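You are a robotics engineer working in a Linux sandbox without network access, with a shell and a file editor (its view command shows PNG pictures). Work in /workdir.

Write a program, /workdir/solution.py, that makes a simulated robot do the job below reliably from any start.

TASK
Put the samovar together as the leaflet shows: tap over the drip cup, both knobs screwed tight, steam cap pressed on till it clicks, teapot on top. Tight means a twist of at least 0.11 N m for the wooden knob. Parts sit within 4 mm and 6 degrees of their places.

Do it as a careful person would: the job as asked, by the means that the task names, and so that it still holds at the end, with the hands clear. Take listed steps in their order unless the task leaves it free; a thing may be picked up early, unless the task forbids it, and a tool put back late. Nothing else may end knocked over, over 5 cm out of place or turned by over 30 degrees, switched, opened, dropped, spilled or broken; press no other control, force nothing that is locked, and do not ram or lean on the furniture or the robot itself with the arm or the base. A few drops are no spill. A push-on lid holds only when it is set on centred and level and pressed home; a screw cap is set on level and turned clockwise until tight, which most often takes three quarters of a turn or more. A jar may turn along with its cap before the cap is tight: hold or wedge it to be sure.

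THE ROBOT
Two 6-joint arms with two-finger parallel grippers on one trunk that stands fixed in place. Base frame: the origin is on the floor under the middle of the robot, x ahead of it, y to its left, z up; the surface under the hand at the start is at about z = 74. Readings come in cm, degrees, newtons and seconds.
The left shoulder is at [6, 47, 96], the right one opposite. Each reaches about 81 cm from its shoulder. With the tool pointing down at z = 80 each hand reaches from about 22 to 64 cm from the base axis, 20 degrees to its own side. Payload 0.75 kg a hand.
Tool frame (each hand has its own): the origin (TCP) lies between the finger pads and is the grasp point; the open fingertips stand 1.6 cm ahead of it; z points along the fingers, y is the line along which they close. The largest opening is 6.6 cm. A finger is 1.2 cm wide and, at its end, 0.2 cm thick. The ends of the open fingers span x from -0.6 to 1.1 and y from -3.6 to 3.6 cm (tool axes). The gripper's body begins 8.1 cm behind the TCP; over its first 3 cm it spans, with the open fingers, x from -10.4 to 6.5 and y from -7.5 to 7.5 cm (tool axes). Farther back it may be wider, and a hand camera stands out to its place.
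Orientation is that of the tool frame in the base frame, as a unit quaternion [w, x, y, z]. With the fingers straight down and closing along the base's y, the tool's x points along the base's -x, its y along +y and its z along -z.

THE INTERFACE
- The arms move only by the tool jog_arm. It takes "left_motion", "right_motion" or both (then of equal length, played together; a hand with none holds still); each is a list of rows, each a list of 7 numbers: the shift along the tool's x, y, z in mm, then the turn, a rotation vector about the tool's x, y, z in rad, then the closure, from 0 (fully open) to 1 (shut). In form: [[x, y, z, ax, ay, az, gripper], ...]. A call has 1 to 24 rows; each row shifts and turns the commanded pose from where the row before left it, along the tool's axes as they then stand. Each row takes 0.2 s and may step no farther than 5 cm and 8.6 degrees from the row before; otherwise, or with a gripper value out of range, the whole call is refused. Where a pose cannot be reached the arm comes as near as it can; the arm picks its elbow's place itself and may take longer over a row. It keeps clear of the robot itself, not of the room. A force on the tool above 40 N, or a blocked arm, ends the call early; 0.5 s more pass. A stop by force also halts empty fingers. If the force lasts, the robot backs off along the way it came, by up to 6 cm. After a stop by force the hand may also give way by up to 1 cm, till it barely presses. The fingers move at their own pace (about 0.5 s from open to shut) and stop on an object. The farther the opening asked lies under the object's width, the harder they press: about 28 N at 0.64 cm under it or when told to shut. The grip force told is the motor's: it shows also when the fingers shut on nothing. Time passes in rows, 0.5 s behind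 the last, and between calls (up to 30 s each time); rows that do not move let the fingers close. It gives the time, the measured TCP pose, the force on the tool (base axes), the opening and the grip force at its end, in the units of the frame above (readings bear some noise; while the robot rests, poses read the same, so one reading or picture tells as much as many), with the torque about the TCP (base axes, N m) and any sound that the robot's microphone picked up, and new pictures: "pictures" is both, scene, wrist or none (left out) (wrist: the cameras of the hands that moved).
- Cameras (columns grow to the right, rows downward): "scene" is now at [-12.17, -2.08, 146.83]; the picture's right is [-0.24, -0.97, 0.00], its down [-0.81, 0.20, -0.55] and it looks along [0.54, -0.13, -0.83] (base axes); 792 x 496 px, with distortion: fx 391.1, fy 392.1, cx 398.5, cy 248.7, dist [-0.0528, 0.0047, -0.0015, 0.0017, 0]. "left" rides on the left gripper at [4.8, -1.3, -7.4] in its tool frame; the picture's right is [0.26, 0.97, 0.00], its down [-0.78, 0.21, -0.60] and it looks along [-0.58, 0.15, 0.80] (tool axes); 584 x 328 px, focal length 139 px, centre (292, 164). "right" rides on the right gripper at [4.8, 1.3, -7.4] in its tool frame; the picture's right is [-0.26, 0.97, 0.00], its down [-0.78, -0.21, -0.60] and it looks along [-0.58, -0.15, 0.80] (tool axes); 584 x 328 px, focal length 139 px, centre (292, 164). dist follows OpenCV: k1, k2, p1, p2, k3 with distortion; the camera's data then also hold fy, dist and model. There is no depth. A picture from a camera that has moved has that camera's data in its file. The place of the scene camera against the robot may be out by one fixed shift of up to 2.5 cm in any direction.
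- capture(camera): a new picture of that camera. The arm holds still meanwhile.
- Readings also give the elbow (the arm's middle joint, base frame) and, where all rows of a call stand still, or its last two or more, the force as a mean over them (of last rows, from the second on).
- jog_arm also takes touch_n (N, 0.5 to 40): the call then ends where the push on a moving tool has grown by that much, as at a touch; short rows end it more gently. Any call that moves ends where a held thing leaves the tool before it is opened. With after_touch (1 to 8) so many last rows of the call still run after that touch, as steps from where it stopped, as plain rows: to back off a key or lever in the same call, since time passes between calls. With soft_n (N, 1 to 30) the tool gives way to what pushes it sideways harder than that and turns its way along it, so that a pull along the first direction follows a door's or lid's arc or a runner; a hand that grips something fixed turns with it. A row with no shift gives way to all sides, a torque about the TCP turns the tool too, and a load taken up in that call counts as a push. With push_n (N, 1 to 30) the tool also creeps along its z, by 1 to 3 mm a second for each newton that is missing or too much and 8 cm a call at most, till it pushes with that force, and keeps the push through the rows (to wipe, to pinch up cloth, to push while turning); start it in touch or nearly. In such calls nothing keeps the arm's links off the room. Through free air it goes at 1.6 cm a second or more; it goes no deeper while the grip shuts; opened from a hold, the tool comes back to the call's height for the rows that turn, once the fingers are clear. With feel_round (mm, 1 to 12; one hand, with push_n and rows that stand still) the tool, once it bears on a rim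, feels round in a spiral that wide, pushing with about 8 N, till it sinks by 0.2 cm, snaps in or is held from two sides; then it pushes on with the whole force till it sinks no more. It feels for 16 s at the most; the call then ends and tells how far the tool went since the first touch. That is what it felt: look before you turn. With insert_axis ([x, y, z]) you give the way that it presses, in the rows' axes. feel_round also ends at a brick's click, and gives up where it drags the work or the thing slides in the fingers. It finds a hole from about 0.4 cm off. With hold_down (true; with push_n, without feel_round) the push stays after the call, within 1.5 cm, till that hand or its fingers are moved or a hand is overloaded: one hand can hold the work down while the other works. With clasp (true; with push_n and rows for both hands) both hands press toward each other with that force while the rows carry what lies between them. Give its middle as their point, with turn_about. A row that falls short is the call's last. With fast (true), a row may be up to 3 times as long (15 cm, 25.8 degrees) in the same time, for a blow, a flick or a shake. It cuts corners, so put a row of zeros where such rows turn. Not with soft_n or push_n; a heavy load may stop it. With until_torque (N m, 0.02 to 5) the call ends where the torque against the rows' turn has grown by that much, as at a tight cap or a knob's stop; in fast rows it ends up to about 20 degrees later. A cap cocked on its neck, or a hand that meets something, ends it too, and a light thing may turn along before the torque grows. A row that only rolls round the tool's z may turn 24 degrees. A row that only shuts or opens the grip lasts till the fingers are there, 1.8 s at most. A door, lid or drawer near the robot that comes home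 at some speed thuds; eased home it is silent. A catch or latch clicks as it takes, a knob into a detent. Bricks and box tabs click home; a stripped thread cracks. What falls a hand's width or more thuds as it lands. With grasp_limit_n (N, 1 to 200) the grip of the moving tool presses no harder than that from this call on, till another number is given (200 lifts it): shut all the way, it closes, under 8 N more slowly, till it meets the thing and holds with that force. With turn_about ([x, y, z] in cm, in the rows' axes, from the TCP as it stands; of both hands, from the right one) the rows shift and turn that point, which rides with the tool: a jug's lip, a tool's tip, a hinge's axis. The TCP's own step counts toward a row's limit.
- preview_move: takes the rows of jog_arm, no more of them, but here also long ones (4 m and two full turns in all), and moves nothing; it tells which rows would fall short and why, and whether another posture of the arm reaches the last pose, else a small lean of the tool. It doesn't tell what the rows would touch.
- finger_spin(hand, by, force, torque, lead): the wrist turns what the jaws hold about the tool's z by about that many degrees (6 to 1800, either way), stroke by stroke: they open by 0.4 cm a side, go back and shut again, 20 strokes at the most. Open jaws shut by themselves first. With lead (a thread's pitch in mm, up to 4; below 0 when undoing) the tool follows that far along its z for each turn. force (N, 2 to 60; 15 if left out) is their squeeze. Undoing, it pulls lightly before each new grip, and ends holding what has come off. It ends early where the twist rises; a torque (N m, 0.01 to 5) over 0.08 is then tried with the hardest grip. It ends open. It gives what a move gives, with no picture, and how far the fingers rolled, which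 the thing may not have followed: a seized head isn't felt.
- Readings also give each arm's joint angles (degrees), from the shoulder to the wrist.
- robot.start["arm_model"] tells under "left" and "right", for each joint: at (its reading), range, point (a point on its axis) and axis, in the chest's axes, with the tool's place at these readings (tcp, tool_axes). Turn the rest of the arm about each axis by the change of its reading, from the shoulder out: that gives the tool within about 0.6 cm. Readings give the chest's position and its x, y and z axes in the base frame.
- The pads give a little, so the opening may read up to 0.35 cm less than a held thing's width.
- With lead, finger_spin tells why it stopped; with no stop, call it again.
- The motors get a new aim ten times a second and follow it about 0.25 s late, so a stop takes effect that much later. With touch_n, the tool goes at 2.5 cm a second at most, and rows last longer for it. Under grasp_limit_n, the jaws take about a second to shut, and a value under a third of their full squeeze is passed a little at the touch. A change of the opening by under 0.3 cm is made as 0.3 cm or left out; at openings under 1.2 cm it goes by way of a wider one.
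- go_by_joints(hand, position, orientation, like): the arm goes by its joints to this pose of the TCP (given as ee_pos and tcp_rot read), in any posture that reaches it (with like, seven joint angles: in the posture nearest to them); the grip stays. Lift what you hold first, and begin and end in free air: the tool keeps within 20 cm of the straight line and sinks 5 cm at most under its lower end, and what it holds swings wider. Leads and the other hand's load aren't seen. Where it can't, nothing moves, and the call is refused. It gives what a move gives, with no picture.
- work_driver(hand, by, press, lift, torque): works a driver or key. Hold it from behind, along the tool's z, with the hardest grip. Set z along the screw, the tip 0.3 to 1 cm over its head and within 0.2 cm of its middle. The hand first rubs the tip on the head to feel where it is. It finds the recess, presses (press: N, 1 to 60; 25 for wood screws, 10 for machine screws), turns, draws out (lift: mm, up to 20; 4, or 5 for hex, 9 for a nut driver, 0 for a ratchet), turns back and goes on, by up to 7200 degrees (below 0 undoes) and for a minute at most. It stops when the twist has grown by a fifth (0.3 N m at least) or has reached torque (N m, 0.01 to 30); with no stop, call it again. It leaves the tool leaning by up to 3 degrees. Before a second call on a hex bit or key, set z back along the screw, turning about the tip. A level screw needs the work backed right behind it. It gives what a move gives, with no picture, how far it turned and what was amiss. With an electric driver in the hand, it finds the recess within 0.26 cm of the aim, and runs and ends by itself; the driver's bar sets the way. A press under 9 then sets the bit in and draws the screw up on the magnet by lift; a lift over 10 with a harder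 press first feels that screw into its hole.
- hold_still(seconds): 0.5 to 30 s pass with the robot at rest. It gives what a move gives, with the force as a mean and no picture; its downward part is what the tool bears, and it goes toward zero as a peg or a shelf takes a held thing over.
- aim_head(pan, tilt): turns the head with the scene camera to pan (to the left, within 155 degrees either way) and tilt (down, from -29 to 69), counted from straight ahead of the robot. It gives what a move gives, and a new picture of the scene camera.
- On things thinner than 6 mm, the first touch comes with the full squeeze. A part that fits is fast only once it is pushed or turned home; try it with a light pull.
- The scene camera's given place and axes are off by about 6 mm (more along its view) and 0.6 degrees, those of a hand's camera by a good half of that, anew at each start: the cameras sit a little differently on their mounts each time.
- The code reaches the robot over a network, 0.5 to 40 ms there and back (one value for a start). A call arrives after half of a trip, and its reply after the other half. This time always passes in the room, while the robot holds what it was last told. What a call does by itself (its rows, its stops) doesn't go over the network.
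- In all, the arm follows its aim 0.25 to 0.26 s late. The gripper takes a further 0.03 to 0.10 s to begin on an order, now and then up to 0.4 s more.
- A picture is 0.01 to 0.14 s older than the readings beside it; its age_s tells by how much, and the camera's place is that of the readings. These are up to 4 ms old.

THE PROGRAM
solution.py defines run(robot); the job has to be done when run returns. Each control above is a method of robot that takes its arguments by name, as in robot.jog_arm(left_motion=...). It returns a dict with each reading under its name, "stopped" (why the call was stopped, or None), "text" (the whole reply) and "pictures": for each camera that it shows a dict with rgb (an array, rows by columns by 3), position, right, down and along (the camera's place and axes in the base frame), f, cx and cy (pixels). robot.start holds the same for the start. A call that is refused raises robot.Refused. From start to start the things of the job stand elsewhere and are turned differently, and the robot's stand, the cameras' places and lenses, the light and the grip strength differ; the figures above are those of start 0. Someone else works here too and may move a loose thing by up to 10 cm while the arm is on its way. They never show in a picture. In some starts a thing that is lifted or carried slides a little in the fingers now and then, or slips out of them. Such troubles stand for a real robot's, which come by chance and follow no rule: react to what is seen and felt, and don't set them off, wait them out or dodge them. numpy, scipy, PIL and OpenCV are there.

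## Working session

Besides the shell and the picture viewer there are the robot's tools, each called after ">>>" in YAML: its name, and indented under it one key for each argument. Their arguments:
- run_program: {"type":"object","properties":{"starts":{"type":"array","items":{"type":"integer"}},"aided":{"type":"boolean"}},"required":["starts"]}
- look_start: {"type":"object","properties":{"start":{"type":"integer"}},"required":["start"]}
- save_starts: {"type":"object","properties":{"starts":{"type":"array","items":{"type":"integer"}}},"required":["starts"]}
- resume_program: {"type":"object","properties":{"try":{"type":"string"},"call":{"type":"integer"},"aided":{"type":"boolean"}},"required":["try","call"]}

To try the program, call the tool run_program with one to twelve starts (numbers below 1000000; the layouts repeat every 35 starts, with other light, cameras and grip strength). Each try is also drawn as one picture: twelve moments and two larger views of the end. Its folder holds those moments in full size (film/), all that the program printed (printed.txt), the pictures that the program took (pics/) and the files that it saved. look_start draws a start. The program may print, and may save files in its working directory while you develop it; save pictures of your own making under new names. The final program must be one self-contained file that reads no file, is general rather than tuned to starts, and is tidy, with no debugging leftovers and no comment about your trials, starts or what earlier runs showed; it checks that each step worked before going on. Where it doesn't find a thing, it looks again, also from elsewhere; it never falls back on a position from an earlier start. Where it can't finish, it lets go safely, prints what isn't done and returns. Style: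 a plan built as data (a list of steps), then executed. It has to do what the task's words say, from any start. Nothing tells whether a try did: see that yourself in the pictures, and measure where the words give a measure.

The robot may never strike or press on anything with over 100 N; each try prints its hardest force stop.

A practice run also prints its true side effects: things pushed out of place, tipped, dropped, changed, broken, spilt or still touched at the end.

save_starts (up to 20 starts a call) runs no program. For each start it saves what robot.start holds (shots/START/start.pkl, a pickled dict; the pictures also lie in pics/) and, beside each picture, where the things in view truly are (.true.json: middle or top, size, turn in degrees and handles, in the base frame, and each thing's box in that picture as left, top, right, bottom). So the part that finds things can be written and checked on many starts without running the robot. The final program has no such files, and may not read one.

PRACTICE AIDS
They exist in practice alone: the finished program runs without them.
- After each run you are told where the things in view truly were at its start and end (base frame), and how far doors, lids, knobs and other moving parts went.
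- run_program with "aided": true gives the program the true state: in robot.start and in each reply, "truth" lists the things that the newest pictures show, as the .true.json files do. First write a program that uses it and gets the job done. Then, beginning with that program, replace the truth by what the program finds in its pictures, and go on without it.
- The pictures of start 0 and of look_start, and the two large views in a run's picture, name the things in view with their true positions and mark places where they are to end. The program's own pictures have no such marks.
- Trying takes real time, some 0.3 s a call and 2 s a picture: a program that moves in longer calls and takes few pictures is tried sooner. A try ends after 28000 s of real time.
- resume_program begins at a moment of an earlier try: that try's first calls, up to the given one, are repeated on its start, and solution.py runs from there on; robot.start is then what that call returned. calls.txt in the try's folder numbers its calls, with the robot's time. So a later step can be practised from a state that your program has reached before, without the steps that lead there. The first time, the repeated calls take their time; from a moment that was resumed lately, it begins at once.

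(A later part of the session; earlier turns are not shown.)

```bash
cd /workdir/dev; cat src/55_hand.py src/65_room.py src/70_arm.py
```

```text
# ---------------------------------------------------------------- the hand
# A finger's y is counted from its pad.

TABLE, WIDEST = 74., 6.6
PAD = np.array([.15, 0, .8])
FINGER_SECTIONS = [(1.45, -.35, .7, .3), (1., -.5, .8, .5), (.4, -.75, .95, .75), (-.4, -1, 1.15, 1.1),
                   (-1.5, -1.4, 1.4, 1.5), (-2.9, -1.9, 1.7, 2), (-4.7, -2.6, 2.7, 2.6), (-6.8, -2.6, 2.6, 2.6)]
FINGER_HULLS = [[(x, y, z) for z, xs, ys in part for x in xs for y in ys] for part in (
    [(1.65, (-.35, .7), (0, .3)), (-3.6, (-2.2, 1.85), (.4, 2.2))],
    [(-3.6, (-2.2, 1.85), (.4, 2.2)), (-4.6, (-2.7, 2.8), (.5, 2.7)), (-7, (-2.8, 2.6), (.5, 2.7))])]


def finger_shape(hand):
    """The edges that the open fingers show to their hand's camera."""
    edges = []
    for side in (1, -1):
        lines = [((-.42, .07, 1.3), (-2.64, .67, -5), (-1, -1, 0)), ((.71, .43, 1.45), (1.25, 1.33, -.9), (1, 1, .5))]
        if side == (1 if hand == 'left' else -1):
            lines.append(((.4, -.02, 1.58), (-.25, .03, 1.68), (0, -1, 1)))
        for start, end, outward in np.array(lines):
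            start, end = (np.array([start, end]) + Y * WIDEST / 2) * [1, side, 1]
            edges.append(line(start, end, outward * [1, side, 1], DARK, pitch=.15))
    return Shape(0, edges, [(0, 0, WIDEST / 2, 0, 0)])


def hand_balls(opening):
    """Balls (x, y, z, radius) in the tool's frame that cover the fingers and the gripper."""
    balls = [(x, side * (opening + thick) / 2, z, thick / 2) for z, back, front, thick in FINGER_SECTIONS
             for x in np.linspace(back + thick / 2, front - thick / 2, 3) for side in (1, -1)]
    balls += [(x, y, -10, 2.4) for x in (-8.5, -5.3, -2, 1.3, 4.6) for y in (-5.8, -2, 2, 5.8)]
    return np.array(balls + [(4.8, 0, -8.2, 2.6), (0, 0, -14, 5), (0, 0, -19, 5)])


def arm_balls(hand, joints, balls):
    """Middles and radii of the balls that ride on the tool and of those that cover the forearm."""
    frames = chain(hand, joints)
    forearm = apply(frames[2], np.outer(np.linspace(0, FOREARM, 7), Z))
    return np.concatenate([apply(frames[-1], balls[:, :3]), forearm], -2), np.r_[balls[:, 3], [5] * 7]
# ---------------------------------------------------------------- room

PLATFORM_FRONT, PLATFORM_TOP, PLATFORM_MARGIN = 18., 83.3, 1.
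MOST_TORQUE = 10.55  # N m with which the shoulder still lifts


def shape_gaps(shape, points):
    """Distances from points in a shape's own frame to its solid."""
    x, y, radius, bottom, top, bore = shape.solid.T
    reach = np.hypot(points[..., :1] - x, points[..., 1:2] - y)
    out = np.maximum(reach - radius, bore - reach)
    up = np.maximum(points[..., 2:] - top, bottom - points[..., 2:])
    return np.where((out > 0) & (up > 0), np.hypot(out, up), np.maximum(out, up)).min(-1)


def shape_balls(shape):
    """Balls on the rims and walls of a shape's drums."""
    return np.array([(x + (radius - .2) * np.cos(angle), y + (radius - .2) * np.sin(angle), z, .2)
                     for x, y, radius, bottom, top, _ in shape.solid
                     for angle in np.linspace(0, 2 * np.pi, int(3 + 2.5 * radius), endpoint=False)
                     for z in np.linspace(bottom + .2, top - .2, int(1.7 + (top - bottom) / 3))])


def clearance(points, radii, things, fixtures=True, enough=4.):
    """The least gap from each set of balls to things (shape, pose) and to the table and the robot's platform."""
    gaps = np.full(points.shape[:-1], 99.)
    if fixtures:
        ahead, above = points[..., 0] - PLATFORM_FRONT, points[..., 2] - PLATFORM_TOP
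        gaps = np.minimum(points[..., 2] - TABLE, np.maximum(ahead, above) - PLATFORM_MARGIN)
    for shape, pose in things:
        middle = pose[:3, 3] + pose[:3, 2] * shape.height / 2
        near = norm(points - middle, axis=-1) < np.hypot(shape.radius, shape.height / 2) + radii + enough
        if near.any():
            gaps[near] = np.minimum(gaps[near], shape_gaps(shape, apply(inv(pose), points[near])))
    return np.minimum((gaps - radii).min(-1), enough)


class Route:
    """Ways for an arm, with the balls and the load (N) on its tool, from one set of joint angles to another among things.

    A way is a list of stretches, each a row of joint angles that the arm passes without a halt.
    """

    def __init__(self, hand, start, goal, balls, load, things):
        self.hand, self.start, self.goal, self.balls, self.load, self.things = hand, start, goal, balls, load, things
        self.ends = chain(hand, np.array([start, goal]))[-1]
        self.end_gaps = clearance(*arm_balls(hand, np.array([start, goal]), balls), things, enough=2.5) - .3
        self.shortfalls = {}

    def needed(self, joints):
        """The gap to keep; less near an end that has less."""
        distances = norm(chain(self.hand, joints)[-1][..., None, :3, 3] - self.ends[:, :3, 3], axis=-1)
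        return np.minimum((self.end_gaps + .3 * distances).min(-1), 2.5)

    def shortfall(self, start, end):
        key = start.tobytes() + end.tobytes()
        if key not in self.shortfalls:
            joints = np.linspace(start, end, int(abs((end - start) * JOINT_SWEEP).sum() / 1.5) + 2)
            self.shortfalls[key] = (self.needed(joints) - clearance(*arm_balls(self.hand, joints, self.balls), self.things)).max(initial=0)
        return self.shortfalls[key]

    def short_way(self):
        """The shortest clear way with at most one corner over each end; None if there is none."""
        def corners(tool):
            inward = unit((SHOULDERS[self.hand] - tool[:3, 3]) * [1, 1, 0])
            tools = [shift(inward * back + Z * up) @ tool for up in (0, 4, 8, 13, 19, 26) for back in (0, 4, 10, 18)]
            return [[]] + [[corner] for corner in solve(self.hand, np.array(tools[1:])) if leeway(corner) > -3]

        paths = [[self.start, *first, *second, self.goal] for first, second in itertools.product(*map(corners, self.ends))]
        paths.sort(key=lambda path: norm(np.diff(path, axis=0) * JOINT_SWEEP, axis=1).sum() + 3 * len(path))
        best, least = None, .7
        for path in paths:
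            legs = list(zip(path, path[1:]))
            if least and all(self.shortfall(*leg) < least for leg in legs[::2] + legs[1::2]):
                best, least = [np.linspace(*leg, 9) for leg in legs], max(self.shortfall(*leg) for leg in legs)
        return best

    def safe_way(self, risk):
        """The clear way with the least risk, which is told for tool poses; if it can, it keeps the load from tipping."""
        steps = strides(chain(self.hand, np.linspace(self.start, self.goal, 9))[-1])
        shares = np.linspace(0, 1, int(max(norm(steps[:, :2].sum(0)) / 3, norm(steps[:, 3:], axis=1).sum() / .2)) + 3)
        first, last = self.ends
        *_, sine, cosine = Rotation.from_matrix(last[:3, :3] @ first[:3, :3].T).as_quat()
        twist = np.degrees(steps[:, 5].sum())
        twist += wrap(np.degrees(2 * np.arctan2(sine, cosine)) - twist)
        tipping = between(first, turn(Z, -twist) @ last)
        level = np.array([turn(Z, twist * share) @ nudge(first, tipping * share) for share in shares])
        for tools in (level, chain(self.hand, np.linspace(self.start, self.goal, len(shares)))[-1]):
            path = self.thread(tools, risk)
            if len(path) and all(self.shortfall(*leg) < .7 for leg in zip(path, path[1:])):
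                say('  safe way', tools is level)  #dev
                return [path]
        say('  NO safe way')  #dev
        return None

    def thread(self, tools, risk):
        """The joint angles of the cheapest way through a grid of places round the straight line, with the tool turned as in tools."""
        first, last = self.ends[:, :3, 3]
        count = int(abs(last[2] - first[2]) / 3) + 2
        levels = np.sort(np.r_[np.linspace(first[2], last[2], count), max(first[2], last[2]) + np.arange(3, 19, 3)])
        sideways = np.outer(np.arange(-15, 16, 3), turn(Z, heading(last - first))[:3, 1])
        grid = np.tile(tools[:, None, None], (1, len(sideways), len(levels), 1, 1))
        grid[..., :3, 3] = np.linspace(first, last, len(tools))[:, None, None] + sideways[:, None]
        grid[..., 2, 3] = levels
        joints = solve(self.hand, grid)
        costs = np.ravel([risk(poses) + self.crowding(angles) for poses, angles in zip(grid, joints)])
        cells, joints = np.indices(grid.shape[:3]).reshape(3, -1).T, joints.reshape(-1, 6)
        pairs = cKDTree(cells).query_pairs(1.8, output_type='ndarray')
        pairs = pairs[np.isfinite(costs[pairs]).all(1) & (np.ptp(joints[pairs], axis=1).max(1) < 40)]
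        graph = csr_matrix((costs[pairs].sum(1) * norm(np.ptp(cells[pairs], axis=1), axis=1), pairs.T), (len(costs),) * 2)
        source, target = (norm(grid - end, axis=(-1, -2)).argmin() for end in self.ends)
        onward, nodes = csgraph.dijkstra(graph, False, target, True)[1], [source]
        while onward[nodes[-1]] >= 0:
            nodes.append(onward[nodes[-1]])
        path = joints[nodes]
        path[1:-1] = (path[:-2] + 2 * path[1:-1] + path[2:]) / 4
        return path if len(path) > 1 else []

    def crowding(self, joints):
        """What speaks against these joint angles for their nearness to things, to the joints' limits and to the shoulder's."""
        balls, needed, slack = arm_balls(self.hand, joints, self.balls), self.needed(joints), leeway(joints)
        spare, ends = clearance(*balls, self.things, False, 6) - needed, np.array([self.start, self.goal])
        strength = torques(self.hand, ends, self.load)[:, 1].max(initial=MOST_TORQUE) - torques(self.hand, joints, self.load)[..., 1]
        free = (spare > 0) & (clearance(*balls, []) > needed - .4) & (slack > leeway(ends).min(initial=0) - 3) & (strength > -.05)
        return np.where(free, 12 * np.exp(-spare.clip(0) / 1.2) + 3 * np.exp(-slack.clip(0) / 5) + 3 * np.exp(-strength.clip(0) / .3), np.inf)
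# ---------------------------------------------------------------- arm

SAG = np.array([0, -.1, -.5, -.1, .17, 0])  # degrees by which each joint rests off its aim
FRICTION = np.array([.15, .23, .3, .2, .15, .2])  # degrees by which it trails its aim
SAG_PER_TORQUE = np.array([0, .19, .29, .5, .3, 0])
FRICTION_PER_TORQUE = np.array([0, .09, .02, 0, 0, 0])
HEAVY = 4.5  # N of load from which the arm goes slowly, and bears no more while it slides a thing
BEARING = 14.  # N of upward force that tell of a touch, whatever the friction
JUMP = np.array([.07, .1, .12, .16, .14, .12])  # scatter of the place where a joint sticks again


class Trouble(Exception):
    """Something went wrong that a new try may mend."""


class Arm:
    """Moves one arm, making up for the sag and the friction of its joints."""

    def __init__(self, hand, call, belief):
        self.hand, self.call, self.belief = hand, call, belief
        self.closure = self.load = self.upthrust = 0.
        self.lose_aim()

    @property
    def joints(self):
        return self.belief.joints[self.hand]

    @property
    def tool(self):
        return self.belief.pose(self.hand)

    def aims_for(self, wanted, ways=0):
        """The aims that bring the joints to these readings from the sides given, or hold them there."""
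        strain = torques(self.hand, wanted, self.load)
        friction = np.diff(self.lags, axis=0)[0] / 2 + FRICTION_PER_TORQUE * abs(strain)
        return wanted - self.lags.mean(0) - SAG_PER_TORQUE * strain + ways * friction

    def lose_aim(self):
        """After a stop the commanded pose is known only roughly, and the lags learnt on the way may be wrong."""
        self.aim, self.adrift = self.joints, True
        self.lags = np.array([SAG - FRICTION, SAG + FRICTION])

    def jump(self, joints):
        """Command these joints outright; only for free air."""
        tool = chain(self.hand, joints)[-1]
        self.call('go_by_joints', hand=self.hand, position=tool[:3, 3].tolist(),
                  orientation=np.roll(Rotation.from_matrix(tool[:3, :3]).as_quat(), 1).tolist(),
                  like=np.insert(joints * READING_SIGNS[self.hand], 2, 0).tolist())
        self.aim, self.adrift = joints, False

    def send(self, aims, **options):
        """Play one row for each set of joint aims, or several where that is too far for one."""
        aims = np.vstack([self.aim, np.clip(aims, *END_STOPS)])
        counts = 1 + (row_counts(self.hand, aims) / 1.2 * np.diff(aims, axis=0)[:, :5].any(1)).astype(int)
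        aims = np.vstack([np.linspace(start, end, count + 1)[1:] for start, end, count in zip(aims, aims[1:], counts)])
        for piece in np.array_split(aims, np.ceil(len(aims) / 24)):
            tools = chain(self.hand, np.vstack([self.aim, piece]))[-1]
            steps = inv(tools[:-1]) @ tools[1:]
            rows = np.c_[steps[:, :3, 3] * 10, Rotation.from_matrix(steps[:, :3, :3]).as_rotvec(), [self.closure] * len(steps)]
            reply = self.call('jog_arm', **{self.hand + '_motion': rows.tolist()}, **options)
            self.aim, self.upthrust = piece[-1], reply.get(self.hand + '_mean force', reply[self.hand + '_contact_force'])[2]
            if reply['stopped'] or 'out of reach' in reply['text']:
                self.lose_aim()
                raise Trouble(f"the {self.hand} arm was stopped: {reply['stopped'] or 'out of reach'}")
        return reply

    def follow(self, wanted, moving=None, free=True):
        """Pass through these joint readings, a row each. In free air the lags are learnt from the outcome."""
        steps = np.diff(np.vstack([self.joints, wanted]), axis=0)
        way = abs(steps).sum(0)
        ways = np.sign(steps) * (way > .1 if moving is None else moving)
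        aims = self.aims_for(wanted, ways)
        self.send(np.vstack([aims, aims[-1]]))
        if free:
            miss = np.clip(self.joints - wanted[-1], -2, 2) * .7
            self.lags += miss * np.array([ways[-1] > 0, ways[-1] < 0]) + miss * (way > 3) * np.array([ways[-1] < 0, ways[-1] > 0])
            band = np.clip(np.diff(self.lags, axis=0)[0] / 2, .3 * FRICTION, 2 * FRICTION + .3)
            self.lags = np.where(ways[-1] > 0, self.lags[0] + band, self.lags[1] - band) + np.array([-band, band])

    def travel(self, stretches):
        """Pass along rows of joint readings, easing in and out of each."""
        if self.adrift:
            self.jump(self.aim)
        for stretch in stretches:
            gone = np.r_[0, row_counts(self.hand, stretch).cumsum()]
            rows = int(gone[-1] * (3 if self.load > HEAVY else 1.5)) + 2
            pieces = rows // 24 + 1
            for piece in range(pieces):
                marks = gone[-1] * (piece + eased(min(rows // pieces + 1, 23))) / pieces
                self.follow(np.array([np.interp(marks, gone, angles) for angles in stretch.T]).T)

    def glide(self, tool, pace=.8, free=True):
        """Go straight to a true pose nearby, by about pace cm a row."""
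        start, step = self.tool, between(self.tool, tool)
        rows = min(int(max(norm(step[:3]), 15 * norm(step[3:])) / pace) + 1, 23)
        wanted = np.array([self.belief.readings_for(self.hand, nudge(start, step * share)) for share in eased(rows)])
        if abs(np.diff(np.vstack([self.joints, wanted]), axis=0)).max() > 12:
            raise Trouble('a straight move would swing the arm')
        self.follow(wanted, free=free)

    def settle(self, tool, point=(0, 0, 0), across=.08, up=.15, tries=12):
        """Inch on till a point of the tool's frame lies where this pose puts it, stirring few joints each time."""
        weights = 1 / np.r_[across, across, up, np.radians([.7] * 3)]
        for _ in range(tries):
            miss = between(self.tool @ shift(point), tool @ shift(point)) * weights
            if max(norm(miss[:2]), abs(miss[2]), norm(miss[3:])) < 1 or self.upthrust > BEARING:
                return
            slopes = self.belief.slopes(self.hand, (self.tool @ shift(point))[:3, 3])
            slopes = slopes[:, self.belief.slots[self.hand]][:, LASTING] * weights[:, None]
            choices = []
            for moving in np.array(list(itertools.product((0, 1), repeat=6))[1:]):
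                used = slopes * moving
                change = np.linalg.solve(used.T @ used + .3 * np.eye(6), used.T @ miss)
                choices.append((norm(used @ change - miss) ** 2 + .5 * norm(used * JUMP) ** 2, change, moving))
            _, change, moving = min(choices, key=lambda choice: choice[0])
            before = self.joints  #dev
            self.follow(self.joints[None] + change, moving)
            say('      inch', miss / weights * [1, 1, 1, 57, 57, 57], 'want', change, 'got', self.joints - before)  #dev

    def before_dip(self, tool, height):
        """The pose about so high over this one from which a dip leads to it."""
        slopes = jacobian(chain(self.hand, solve(self.hand, tool)))[:, 1]
        return nudge(tool, slopes * height / slopes[2])

    def dip(self, drop, resistance=6.):
        """Sink by the shoulder alone, which strays least. False: the hand met resistance (N), which ends the move."""
        start, aim = self.tool[2, 3], self.aims_for(self.joints, np.eye(6)[1])
        asked, forces, behind = 0., [], []
        while start - self.tool[2, 3] < drop:
            asked += .2
            self.send(np.array([self.lowered(aim, asked)] * 3))
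            forces.append(self.upthrust)
            behind.append(asked - start + self.tool[2, 3])
            say(f'      dip {asked:.1f} {start - self.tool[2, 3]:.2f} F {forces[-1]}')  #dev
            if len(forces) > 2 and forces[-1] - np.median(forces[:-2]) > resistance and behind[-1] > behind[-3] + .2 or behind[-1] > 1.6:
                return False
        return len(forces) < 3 or np.mean(forces[-2:]) - forces[0] < resistance

    def lowered(self, aim, drop):
        """These aims with the shoulder's changed so that the tool sinks by drop."""
        return aim - np.eye(6)[1] * drop / jacobian(chain(self.hand, self.joints))[2, 1]

    def roll(self, angle, others=None, **options):
        """Turn the last joint alone; where other aims are given for the rest, these are taken up with its first few degrees."""
        if others is not None:
            self.send(np.r_[others, np.clip(angle, self.aim[5] - 6, self.aim[5] + 6)][None])
        rows = int(np.ceil(abs(angle - self.aim[5]) / 23 - 1e-6))
        if rows:
            self.send(np.linspace(self.aim, np.r_[self.aim[:5], angle], rows + 1)[1:], **options)

    def bear(self, load, joints=None):
        """Change smoothly to bearing this load, where the arm is or at the given readings."""
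        self.load = load
        aim = self.aims_for(self.joints if joints is None else joints)
        rows = min(int(norm((aim - self.aim) * JOINT_SWEEP) / .7) + 1, 22)
        self.send(np.vstack([np.linspace(self.aim, aim, rows + 1)[1:], aim, aim]))

    def set_fingers(self, opening, **options):
        """Open or shut the fingers; returns the opening that they reach."""
        self.closure = float(np.clip(1 - opening / WIDEST, 0, 1))
        return self.send(np.array([self.aim] * 3), **options)[self.hand + '_width']


def row_counts(hand, joints):
    """How many rows it takes at a good pace from each set of joint angles to the next."""
    steps = strides(chain(hand, joints)[-1])
    return np.maximum(norm(steps[:, :3], axis=1) / 3.6, norm(steps[:, 3:], axis=1) / .1)


def eased(count):
    shares = np.arange(1, count + 1) / count
    return shares * shares * (3 - 2 * shares)
```

```bash
cd /workdir/dev; cat src/88_approach.py src/90_hands.py
```

```text
# ---------------------------------------------------------------- approach

POKES = np.array([(0, 0)] * 2 + [turn(Z, angle)[:2, 0] * .27 for angle in (0, 180, 60, 240, 120, 300)]
                 + [turn(Z, angle)[:2, 0] * .48 for angle in range(30, 390, 60)])
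THREAD, PITCH = .6, .1  # cm that a knob goes down while it is screwed on, and in one turn
TIPPING = 1.7  # N on the tap that begin to tip the urn
UNSEEN = .28  # the share of its marks under which the urn is taken to be tipped
SUNK = .11  # cm by which a knob on its stud lies lower than on the stud's tip


class Approach:
    """A held part on its way down into a seat that is depth deep, at a place in the frame of what it goes onto."""

    def __init__(self, rig, hand, name, onto, place, depth):
        self.rig, self.belief, self.arm = rig, rig.belief, rig.arms[hand]
        self.name, self.onto, self.place, self.depth = name, onto, place, depth
        self.gives_way = bool(onto) and STEPS[name].finish == 'drop'
        self.run_up = 1.2 if self.gives_way else .5

    @property
    def goal(self):
        return self.belief.pose(self.onto) @ self.place

    @property
    def height(self):
        return self.belief.pose(self.name)[2, 3] - self.goal[2, 3]

    def tool(self, height, aside=(0, 0)):
        """The tool's pose that has the part so high over its goal."""
        return shift(aside, height) @ self.goal @ inv(self.belief.offsets[self.name])

    def settle(self, tool, across, up):
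        self.arm.settle(tool, self.belief.offsets[self.name][:3, 3], across, up)
        say('  settled', between(self.goal, self.belief.pose(self.name)) * [1, 1, 1, 57, 57, 57], true_gap(self.rig, self.name))  #dev

    def watch(self, creep):
        """Look, and insist that a place on the table is still free, or else that part and foot are where they are believed."""
        shows = self.rig.watch(self.arm.hand, self.name, creep)
        if not self.onto:
            if gaps_to(self.name, self.goal[None], self.rig.things([self.name]))[0] < .5:
                raise Trouble(f'the place for the {self.name} is taken')
        elif not shows:
            raise Trouble(f'the {self.name} does not hang as it was taken')
        elif self.rig.foot_astray():
            raise Trouble('the foot has moved')

    def hover(self):
        self.arm.glide(self.tool(self.depth + self.run_up + .5))
        self.watch(.03)

    def aim(self, aside=(0, 0), across=.07):
        """Come to where a dip leads to the seat's mouth, or so far aside from it."""
        start = self.arm.before_dip(self.tool(self.depth - .12, aside), self.run_up + .12)
        self.arm.glide(start)
        self.settle(start, across, .2)

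    def poke(self, aside, deep=.5):
        """Let the part down till it is so deep inside the seat, or on its rim. False: it pushed a seat that gives way."""
        self.aim(aside)
        free = self.arm.dip(self.height - self.depth + deep, TIPPING if self.gives_way else 6.)
        say('  poke', aside, free, between(self.goal, self.belief.pose(self.name)) * [1, 1, 1, 57, 57, 57], true_gap(self.rig, self.name))  #dev
        return free or not self.gives_way

    def find_mouth(self):
        """Poke round about, short of the seat's bottom, till the part sinks past the rim; returns how far aside that was."""
        deep, steady = min(.5, self.depth - .24), True
        for count, aside in enumerate(POKES):
            if count % 3 == 0 or not steady:
                self.hover()
            steady = self.poke(aside, deep)
            say(f'  sunk {self.depth - self.height:.2f}')  #dev
            if not steady:
                self.belief.loosen(self.onto, spread(.08, .02, .2, 2))
            elif self.depth - self.height > .66 * deep:
                return aside
        raise Trouble(f'the {self.name} does not go in')

    def upset(self):
        """Whether the seat has gone down under the part, so that what bears it no longer shows where it stood."""
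        share = self.rig.spot(self.rig.picture(self.arm.hand), self.onto, PARTS[self.onto].shape)
        say('  upset?', share, true_gap(self.rig, self.onto))  #dev
        return share is not None and share < UNSEEN

    def insert(self):
        """Lower the part till it is nearly home; a ledge on the way is taken as a second mouth."""
        for _ in range(3):
            aside = self.find_mouth()
            for _ in range(int(2.5 * self.depth)):
                if self.height > .85:
                    self.arm.glide(self.tool(max(self.height - .7, .7 if self.gives_way else .5), aside), free=False)
            if self.gives_way and self.upset():
                self.arm.glide(self.tool(self.depth + self.run_up, aside), pace=.15, free=False)
                self.belief.loosen(self.onto, spread(.15, .02, .2, 6))
                self.belief.loosen(self.name, self.rig.play(self.name, .3, 3))
            elif self.height < 1:
                return
            else:
                self.depth = self.height
        raise Trouble(f'the {self.name} sticks')

    def set_down(self, height, centred):
        """Bring the part to so high over its goal; where its seat will not centre it, the arm has to."""
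        if self.depth:
            self.insert()
        else:
            self.hover()
            self.aim(across=.3)
        if self.onto and PARTS[self.name].shape.radius > SMALL:
            self.watch(.03)
            if lean(inv(self.goal) @ self.belief.pose(self.name)) > 6 or self.height > 1.2:
                raise Trouble(f'the {self.name} has caught on its seat')
        if centred:
            self.settle(self.tool(height), .07, .1)
        else:
            self.arm.dip(self.height - height, resistance=3)

    def hooked(self):
        """Whether the lid comes along when the knob is lifted a little; if so, both are set down again."""
        lid, down = self.belief.pose(self.onto), self.arm.tool
        self.arm.glide(raised(down, .9), free=False)
        picture = self.rig.picture(self.arm.hand)
        lifted = refine(picture, LID, raised(lid, .2), lid, spread(.2, .4, 3, 2), self.rig.things([self.onto]))[0]
        say('  hooked?', ((lifted - lid) @ self.place)[2, 3], self.arm.tool[2, 3] - down[2, 3], true_gap(self.rig, self.onto))  #dev
        if ((lifted - lid) @ self.place)[2, 3] < .35:
            return False
        self.arm.glide(raised(down, -.1), free=False)
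        return True

    def catch_thread(self):
        """Set a knob on its stud. It is on if it sinks deeper than it did beside the hole, or if it holds the lid."""
        self.hover()
        sideways, outward = unit(self.arm.tool[:2, 1]), self.goal[:2, 3] - self.belief.pose(self.onto)[:2, 3]
        self.poke(np.copysign(.6, sideways @ outward) * sideways)
        self.belief.gauge(self.name, self.onto, self.belief.pose(self.name)[:3, 3], Z, self.depth - self.height, .02)
        on_tip = self.arm.joints
        for aside in POKES:
            if self.hooked():
                return
            self.hover()
            self.poke(aside)
            say(f'  sunk {self.belief.tool(self.arm.hand, on_tip)[0][2, 3] - self.arm.tool[2, 3]:.2f}')  #dev
            if self.belief.tool(self.arm.hand, on_tip)[0][2, 3] - self.arm.tool[2, 3] > SUNK:
                return
        raise Trouble(f'the {self.name} does not find its stud')
# ---------------------------------------------------------------- handling

ON_TABLE, HELD_BY = spread(50, .03, .2, 500), spread(.2, 50, 500, 500)
RELEASE_HEIGHTS = {'drop': .75, 'rest': .25, 'centre': .25, 'stand': -.15}  # cm over the seat
STROKE = 170.  # degrees that the wrist rolls either way
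FREE_TURN, MOST_TURN = 1950, 2900  # degrees
RISING, TIGHT = .04, .155  # N m beyond the wrist's friction
LEAN_PER_TWIST = 1.8  # cm for a N m
SCREW_PUSH = .25  # cm by which the hand aims under the knob while it turns it
HARDEST_PRESS = 32.  # N
LEAN_PER_PUSH = .025  # cm for a N
UNPRESSED = .3  # cm that a cap stands over its seat before it snaps on
FREE_TO_SPIN = {'tap key'}  # what may turn unseen in its seat while other parts are handled
SHUT = .12  # cm of opening under which the fingers are empty


class Worker(Planner):
    """Picks parts up, carries them and sets them down, looking before each touch."""

    def __init__(self, robot):
        super().__init__(robot)
        self.held, self.shaken = None, set()

    def forget(self, name):
        """Give up what is believed of a part, so that it is searched for anew; one that bears others stays under them."""
        if not self.belief.riders(name):
            if self.belief.parents[name] in PARTS:
                self.last_seats[name] = self.belief.offsets[name]
            self.belief.hang(name, None)
            self.known = [other for other in self.known if other != name]

    def rest_on_seat(self, name):
        """Take it as known that a part is down on its seat, however it is turned."""
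        step = STEPS[name]
        seat = raised(self.seat(name), THREAD * (step.finish == 'screw'))
        seat = seat @ turn(Z, turn_from(seat, self.belief.pose(name)))
        self.belief.pin(name, step.onto, seat, spread(50 if step.finish == 'centre' else .15, .05, 1, 500))

    def lose(self, name):
        """A part has left the fingers: it lies in its seat if it was just over that, else who knows where."""
        step = STEPS[name]
        offset = (self.belief.pose(name) - self.seat(name))[:3, 3] if step.onto in self.done else np.full(3, np.inf)
        self.belief.hang(name, step.onto if norm(offset[:2]) < 3 else None)
        if self.belief.parents[name]:
            self.belief.loosen(name, spread(.4 + norm(offset[:2]) / 2, 3, 5, 3))
            self.rest_on_seat(name)
        if norm(offset[:2]) > 1.5 or offset[2] > step.depth + 1:
            self.forget(name)

    def confirm(self, hand, name):
        """Look whether a part that has left the fingers lies where it is believed; in doubt, with the head too."""
        if self.look(hand, name) is False and not self.belief.riders(name):
            say('UNCONFIRMED', name)  #dev
            if not self.overlook(name):
                self.forget(name)
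                raise Trouble(f'the {name} is not where it was left')

    def check(self, hand, name):
        """Look, and insist that a part on the table is about where it was believed."""
        before = self.belief.pose(name)
        if not self.look(hand, name) and not self.belief.parents[name]:
            self.forget(name)
            raise Trouble(f'the {name} does not show where it was')
        self.need_all()
        moved = between(before, self.belief.pose(name))
        if norm(moved[:2]) > 2 or norm(moved[3:]) > .2:
            raise Trouble(f'the {name} has moved')

    def inspect(self, name):
        """Look down on a cap from three sides, since in one picture its ways of lying on the table are much alike."""
        part, middle, merits = PARTS[name], shift(Z * CAP.height / 2), 0
        above = shift((self.belief.pose(name) @ middle)[:2, 3], TABLE + 5)
        costs = holding_costs(name, above[None], self.things())[0]
        for rows in np.split(np.arange(len(costs)), 3):
            row = rows[costs[rows].min(1).argmin()]
            hand, grips, tool = holds(name)[costs[row].argmin()]
            if np.isinf(costs[row].min()):
                continue
            self.arms[hand].set_fingers(grips.opening)
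            self.go(hand, self.belief.readings_for(hand, above @ turn(Z, part.turns[row]) @ tool))
            picture = self.picture(hand)
            if not self.find(picture, name, above[:2, 3], 8):
                raise Trouble(f'the {name} does not show where it was')
            poses = [shift(((self.belief.pose(name) - rest) @ middle)[:2, 3], 0) @ rest for rest in part.rests + part.falls]
            poses = poses[:1] + [swung(CAP, pose, yaw) for pose in poses[1:] for yaw in ANY_TURN]
            merits += np.array([refine(picture, FALLEN_CAP, pose, pose, spread(.5, .6, 1, 4))[2] for pose in poses])
            self.enter(name, poses[merits.argmax()], spread(.5, .03, .2, 8 if merits.argmax() else .1))
            self.spot(picture, name, FALLEN_CAP, needed=FAINT)
            say('  inspected', *[(round(lean(poses[k])), round(heading(poses[k][:3, 2])), merits[k].round(2)) for k in np.argsort(-merits)[:5]], true_gap(self, name))  #dev

    def grasp(self, name, leg):
        arm, grips, belief = self.arms[leg.hand], leg.grips, self.belief

        def tool(height=0.):
            return raised(belief.pose(name) @ leg.grip, height)

        self.need_all()
        self.failed.append(tool())
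        arm.set_fingers(grips.opening)
        self.go(leg.hand, belief.readings_for(leg.hand, tool(grips.rise + 1)))
        self.check(leg.hand, name)
        arm.glide(tool(grips.rise - 2))
        self.check(leg.hand, name)
        arm.settle(tool(grips.rise - 2), PAD, across=.13, up=.3)
        arm.glide(tool(.1))
        arm.settle(tool(), PAD, across=.15, tries=6)
        say('  pick', name, leg.hand, 'miss', between(arm.tool, tool()), arm.joints, true_gap(self, name))  #dev
        self.handled.add(name)
        if norm(between(arm.tool, tool())[:3]) > .8:
            raise Trouble(f'the hand does not get at the {name}')
        arm.bear(0)
        width = arm.set_fingers(0)
        say('  width', width)  #dev
        if not max(grips.width - .6, SHUT) < width < grips.width + 1:
            self.forget(name)
            raise Trouble(f'the fingers missed the {name}')
        self.failed.pop()
        self.last_seats.pop(name, None)
        self.shaken = FREE_TO_SPIN - {name}
        belief.hang(name, leg.hand)
        belief.loosen(name, spread(.15, .1, 1.5, 1.5))

    def drag(self, name, leg):
        """Turn a part on its seat, or slide it on the table, bearing some of its weight."""
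        arm, belief, under = self.arms[leg.hand], self.belief, self.belief.parents[name]
        place = inv(belief.pose(under)) @ leg.goal
        self.grasp(name, leg)
        leg = leg._replace(goal=belief.pose(under) @ place)
        arm.bear(min(leg.grips.load, 2 if under else HEAVY))
        for share in (0, .8, .5):
            behind = (arm.aim - arm.aims_for(arm.joints)) * [1, 0, 0, 1, 0, 1] * share
            step = between(belief.pose(name), leg.goal)
            count = int(max(norm(step[:2]), 15 * abs(step[5])) / .6) + 2
            poses = slid(belief.pose(name), leg.goal, np.arange(1, count + 1) / count) @ inv(belief.offsets[name])
            for piece in np.array_split(poses, count // 12 + 1):
                arm.send(arm.aims_for(np.array([belief.readings_for(leg.hand, pose) for pose in piece])) + behind)
                say('  drag', between(leg.goal, belief.pose(name)) * [1, 1, 1, 57, 57, 57], self.reply[leg.hand + '_width'], self.reply[leg.hand + '_contact_force'])  #dev
        belief.loosen(name, spread(.1, .1, 1, 2) if under else spread(.4, .2, 1, 6))
        if under == 'urn':
            belief.loosen(under, spread(.05, .02, .2, 6))
        self.let_go(name, leg, under)
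        if under:
            self.rest_on_seat(name)
        self.look(leg.hand, name)
        say('  dragged', between(leg.goal, belief.pose(name)) * [1, 1, 1, 57, 57, 57], true_gap(self, name))  #dev

    def lift(self, name, leg):
        arm, belief = self.arms[leg.hand], self.belief
        lifted = raised(arm.tool, 3)
        belief.loads[leg.hand] = leg.grips.load
        arm.bear(leg.grips.load)
        for _ in range(3):
            if arm.tool[2, 3] < lifted[2, 3] - .7:
                arm.glide(lifted)
        self.held = name, leg
        midway = [leg.grip @ shift(PAD)] + [np.eye(4)] * (leg.grips is KEY_BY_FACES)
        for place in midway:
            point = (belief.pose(name) @ place)[:3, 3]
            belief.gauge(name, leg.hand, point, arm.tool[:3, 1], (arm.tool[:3, 3] - point) @ arm.tool[:3, 1], .04)
        if PARTS[name].turns != ANY_TURN:
            squared = belief.turn_doubt(name, leg.hand) < (20 if PARTS[name].shape is KEY else 4.5)
            belief.loosen(name, spin(belief.pose(name), 20 if squared else 8))
            if squared:
                belief.align(name, leg.hand, arm.tool @ inv(leg.grip), .8)
        self.watch(leg.hand, name, 0)
        say('  in hand', between(inv(leg.grip), belief.offsets[name]) * [1, 1, 1, 57, 57, 57], true_gap(self, name))  #dev

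    def fasten(self, name):
        """Take it as known that a part is fixed on its seat."""
        self.held = None
        self.belief.enter(name, shift(STEPS[name].seat), spread(.02, .04, .2, .1), STEPS[name].onto)

    def screw(self, name, leg, free_turn):
        """Turn a knob on its stud: by whole strokes for free_turn degrees, then little by little till it is tight.

        Each new grip is centred on the stud. The twist would turn the lid along, so the hand leans the other way as it grows.
        """
        arm, lid = self.arms[leg.hand], self.belief.pose(STEPS[name].onto)
        self.fasten(name)
        self.belief.loosen(STEPS[name].onto, spread(.1, .02, .2, 20))
        self.belief.loosen('urn', spread(.05, .02, .2, 4))
        arm.bear(0)
        toward = inv(jacobian(chain(leg.hand, arm.joints)))[:5, :3]
        against = unit(np.cross(Z, arm.tool[:3, 3] - lid[:3, 3]))
        stud = np.r_[arm.tool[:2, 3], min(arm.tool[2, 3], (self.seat(name) @ leg.grip)[2, 3] + THREAD - .2)]
        easy, turned, twists, twist = arm.aim[:5], 0, [], 0
        while twist < TIGHT:
            if turned > MOST_TURN:
                self.belief.hang(name, leg.hand)
                self.held = name, leg
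                raise Trouble(f'the {name} does not get tight')
            if arm.aim[5] > STROKE - (60 if twist > RISING else 5):
                arm.send(np.r_[easy, arm.aim[5] - 7 * twist][None])
                place = arm.tool[:3, 3] if twist > RISING else stud - Z * PITCH * turned / 360
                arm.set_fingers(leg.grips.width + 1)
                arm.roll(-STROKE)
                say('  sprang', arm.tool[:3, 3] - place)  #dev
                easy = easy + .7 * toward @ (place - arm.tool[:3, 3])
                arm.settle(shift(place - arm.tool[:3, 3]) @ arm.tool, across=.17, up=.3)
                if arm.set_fingers(0) < leg.grips.width - .6:
                    self.forget(name)
                    raise Trouble(f'the {name} has come off its stud')
            step = min(STROKE - arm.aim[5], 3 if twist > RISING else max(free_turn - turned, 6))
            pushing = easy + toward @ (against * LEAN_PER_TWIST * twist * (twist > RISING) - Z * SCREW_PUSH)
            if step > 6:
                arm.roll(arm.aim[5] + step, pushing, until_torque=2 * TIGHT)
            else:
                arm.roll(arm.aim[5] + step, pushing)
            turned += step
            easy = easy + toward @ against * ((stud - arm.tool[:3, 3]) @ against) * min(step / 60, .4)
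            twists.append(self.reply[leg.hand + '_wrist_torque'][2])
            twist = np.mean(twists[-3:]) - min(np.median(twists), .05)
            if twist > RISING or step > 6: say(f'  TURN {turned:.0f} {twists[-1]} {twist:.3f}', self.reply[leg.hand + '_contact_force'], arm.tool[:3, 3] - self.belief.pose(name)[:3, 3], self.reply[leg.hand + '_width'])  #dev
        self.fastened.append(name)

    def press(self, name, hand):
        """Push a cap down with the tips of the shut fingers, harder and harder, till a snap is heard.

        The push would tip the urn, so the hand leans toward its middle as the push grows.
        """
        arm, snaps = self.arms[hand], self.snaps
        self.look(hand)
        arm.set_fingers(0)
        tip = np.array([.18 - np.clip(3 * arm.tool[2, 0], -.5, .5), 0, 1.6])
        top = self.seat(name)[:3, 3] + Z * (PARTS[name].shape.height + UNPRESSED)
        start = arm.before_dip(shift(top - apply(arm.tool, tip[None])[0]) @ arm.tool, .62)
        arm.glide(start)
        arm.settle(start, tip, .1, .2)
        arm.dip(1.5, resistance=4)
        touching, place, leaning = arm.joints, arm.tool[:3, 3], 0
        inward = unit((self.belief.pose('urn')[:3, 3] - top) * [1, 1, 0])
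        toward = inv(jacobian(chain(hand, touching)))[:, :3] @ inward
        for push in np.arange(8, 1.6 * HARDEST_PRESS, 2):
            if self.snaps == snaps and arm.upthrust < HARDEST_PRESS and apply(arm.tool, tip[None])[0, 2] > top[2] - .8:
                leaning += .5 * (place - arm.tool[:3, 3]) @ inward
                arm.bear(-push, touching + toward * (leaning + LEAN_PER_PUSH * (push - 8)))
                say('  press', arm.upthrust, arm.tool[2, 3], self.reply[hand + '_contact_force'], apply(arm.tool, tip[None])[0] - top)  #dev
        arm.bear(0, touching)
        arm.glide(raised(arm.tool, 3), free=False)
        arm.set_fingers(PARTS[name].grips[0].opening)
        self.belief.loosen('urn', spread(.05, .02, .2, 2))
        if self.snaps == snaps:
            raise Trouble(f'the {name} does not click')

    def let_go(self, name, leg, onto):
        arm, belief = self.arms[leg.hand], self.belief
        self.held = None
        if belief.parents[name] == leg.hand:
            belief.hang(name, onto)
            belief.loosen(name, spread(.2, .15, 2, 1))
        else:
            belief.pin(name, leg.hand, shift((arm.tool @ inv(leg.grip) - belief.pose(name))[:3, 3]) @ belief.pose(name), HELD_BY)
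        if onto is None:
            belief.pin(name, None, leg.goal, ON_TABLE)
        belief.loads[leg.hand] = 0
        arm.bear(0)
        arm.set_fingers(min(self.reply[leg.hand + '_width'] + 1.1, leg.grips.opening))
        say('  opened', between(belief.pose(name) @ leg.grip, arm.tool) * [1, 1, 1, 57, 57, 57])  #dev
        arm.glide(raised(arm.tool, leg.grips.rise), pace=.5, free=False)

    def deliver(self, name, leg):
        """Take the held part to the leg's end, and leave it there."""
        belief, snaps, self.held = self.belief, self.snaps, (name, leg)
        step = STEPS[name] if leg.final else Step(name, None, None, 0., 'stand')
        place, thread = inv(belief.pose(step.onto)) @ leg.goal, THREAD * (step.finish == 'screw')
        approach = Approach(self, leg.hand, name, step.onto, raised(place, thread), step.depth - thread)
        self.go(leg.hand, belief.readings_for(leg.hand, approach.tool(step.depth + 2.5)))
        approach.watch(.1)
        if step.finish == 'screw':
            approach.catch_thread()
            self.screw(name, leg, FREE_TURN)
        elif step.finish == 'press':
            approach.insert()
        else:
            approach.set_down(RELEASE_HEIGHTS[step.finish], step.finish == 'centre')
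        say('  down', between(approach.goal, belief.pose(name)) * [1, 1, 1, 57, 57, 57])  #dev
        felt_home = leg.final and (approach.height < .5 or approach.gives_way) and PARTS[name].shape.radius < SMALL
        self.let_go(name, leg, step.onto)
        if felt_home and name not in self.fastened:
            self.rest_on_seat(name)
        if step.finish == 'press':
            if self.snaps == snaps:
                self.press(name, leg.hand)
            self.fasten(name)
            self.fastened.append(name)
        self.confirm(leg.hand, step.onto if name in self.fastened else name)
        say('  placed', name, between(approach.goal, belief.pose(name)) * [1, 1, 1, 57, 57, 57], true_gap(self, name))  #dev

    def screw_on(self, name, leg):
        """Finish a knob that was left on its stud."""
        self.grasp(name, leg)
        self.screw(name, leg, 0)
        self.let_go(name, leg, STEPS[name].onto)
        self.look(leg.hand, STEPS[name].onto)

    def carry(self, name, leg):
        """Take a part along one leg of its way. A wide one will hide its seat, so that is looked at first."""
        say('LEG', name, leg.hand, f'cost {leg.cost:.1f}', leg.final, self.belief.pose(name)[:3, 3].round(), '->', leg.goal[:3, 3].round(), f'yaw {heading(leg.goal[:3, 0]):.0f} lean {lean(leg.goal):.0f} tilt {180 - lean(leg.goal @ leg.grip):.0f}')  #dev
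        onto = STEPS[name].onto if leg.final else None
        place = inv(self.belief.pose(onto)) @ leg.goal
        if onto and PARTS[name].shape.radius > 6 and not self.belief.parents[name]:
            self.go(leg.hand, self.belief.readings_for(leg.hand, raised(leg.goal @ leg.grip, STEPS[name].depth + 1)))
            self.look(leg.hand)
        if onto and self.foot_astray():
            raise Trouble('the foot has moved')
        self.grasp(name, leg)
        self.lift(name, leg)
        self.deliver(name, leg._replace(goal=self.belief.pose(onto) @ place))

    def recover(self):
        """After trouble: get both hands empty and clear of all things."""
        for hand, arm in self.arms.items():
            name, leg = self.held if self.held and self.held[1].hand == hand else (None, None)
            width, lost = self.reply[hand + '_width'], []
            if name and width < max(leg.grips.width - .6, SHUT):
                name = self.held = None
            if not name:
                lost = [part for part in PARTS if self.belief.parents.get(part) == hand]
                for part in lost:
                    self.lose(part)
                self.belief.loads[hand] = arm.load = 0
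                if width < WIDEST - .3:
                    arm.set_fingers(min(width + 1.5, WIDEST))
            if clearance(*arm_balls(hand, arm.joints, hand_balls(width)), self.things()) < 2 or arm.adrift:
                arm.glide(raised(arm.tool, 6), free=False)
            if name:
                self.deliver(name, self.leg_aside(name, leg))
            for part in set(lost) & set(self.known):
                self.confirm(hand, part)
```

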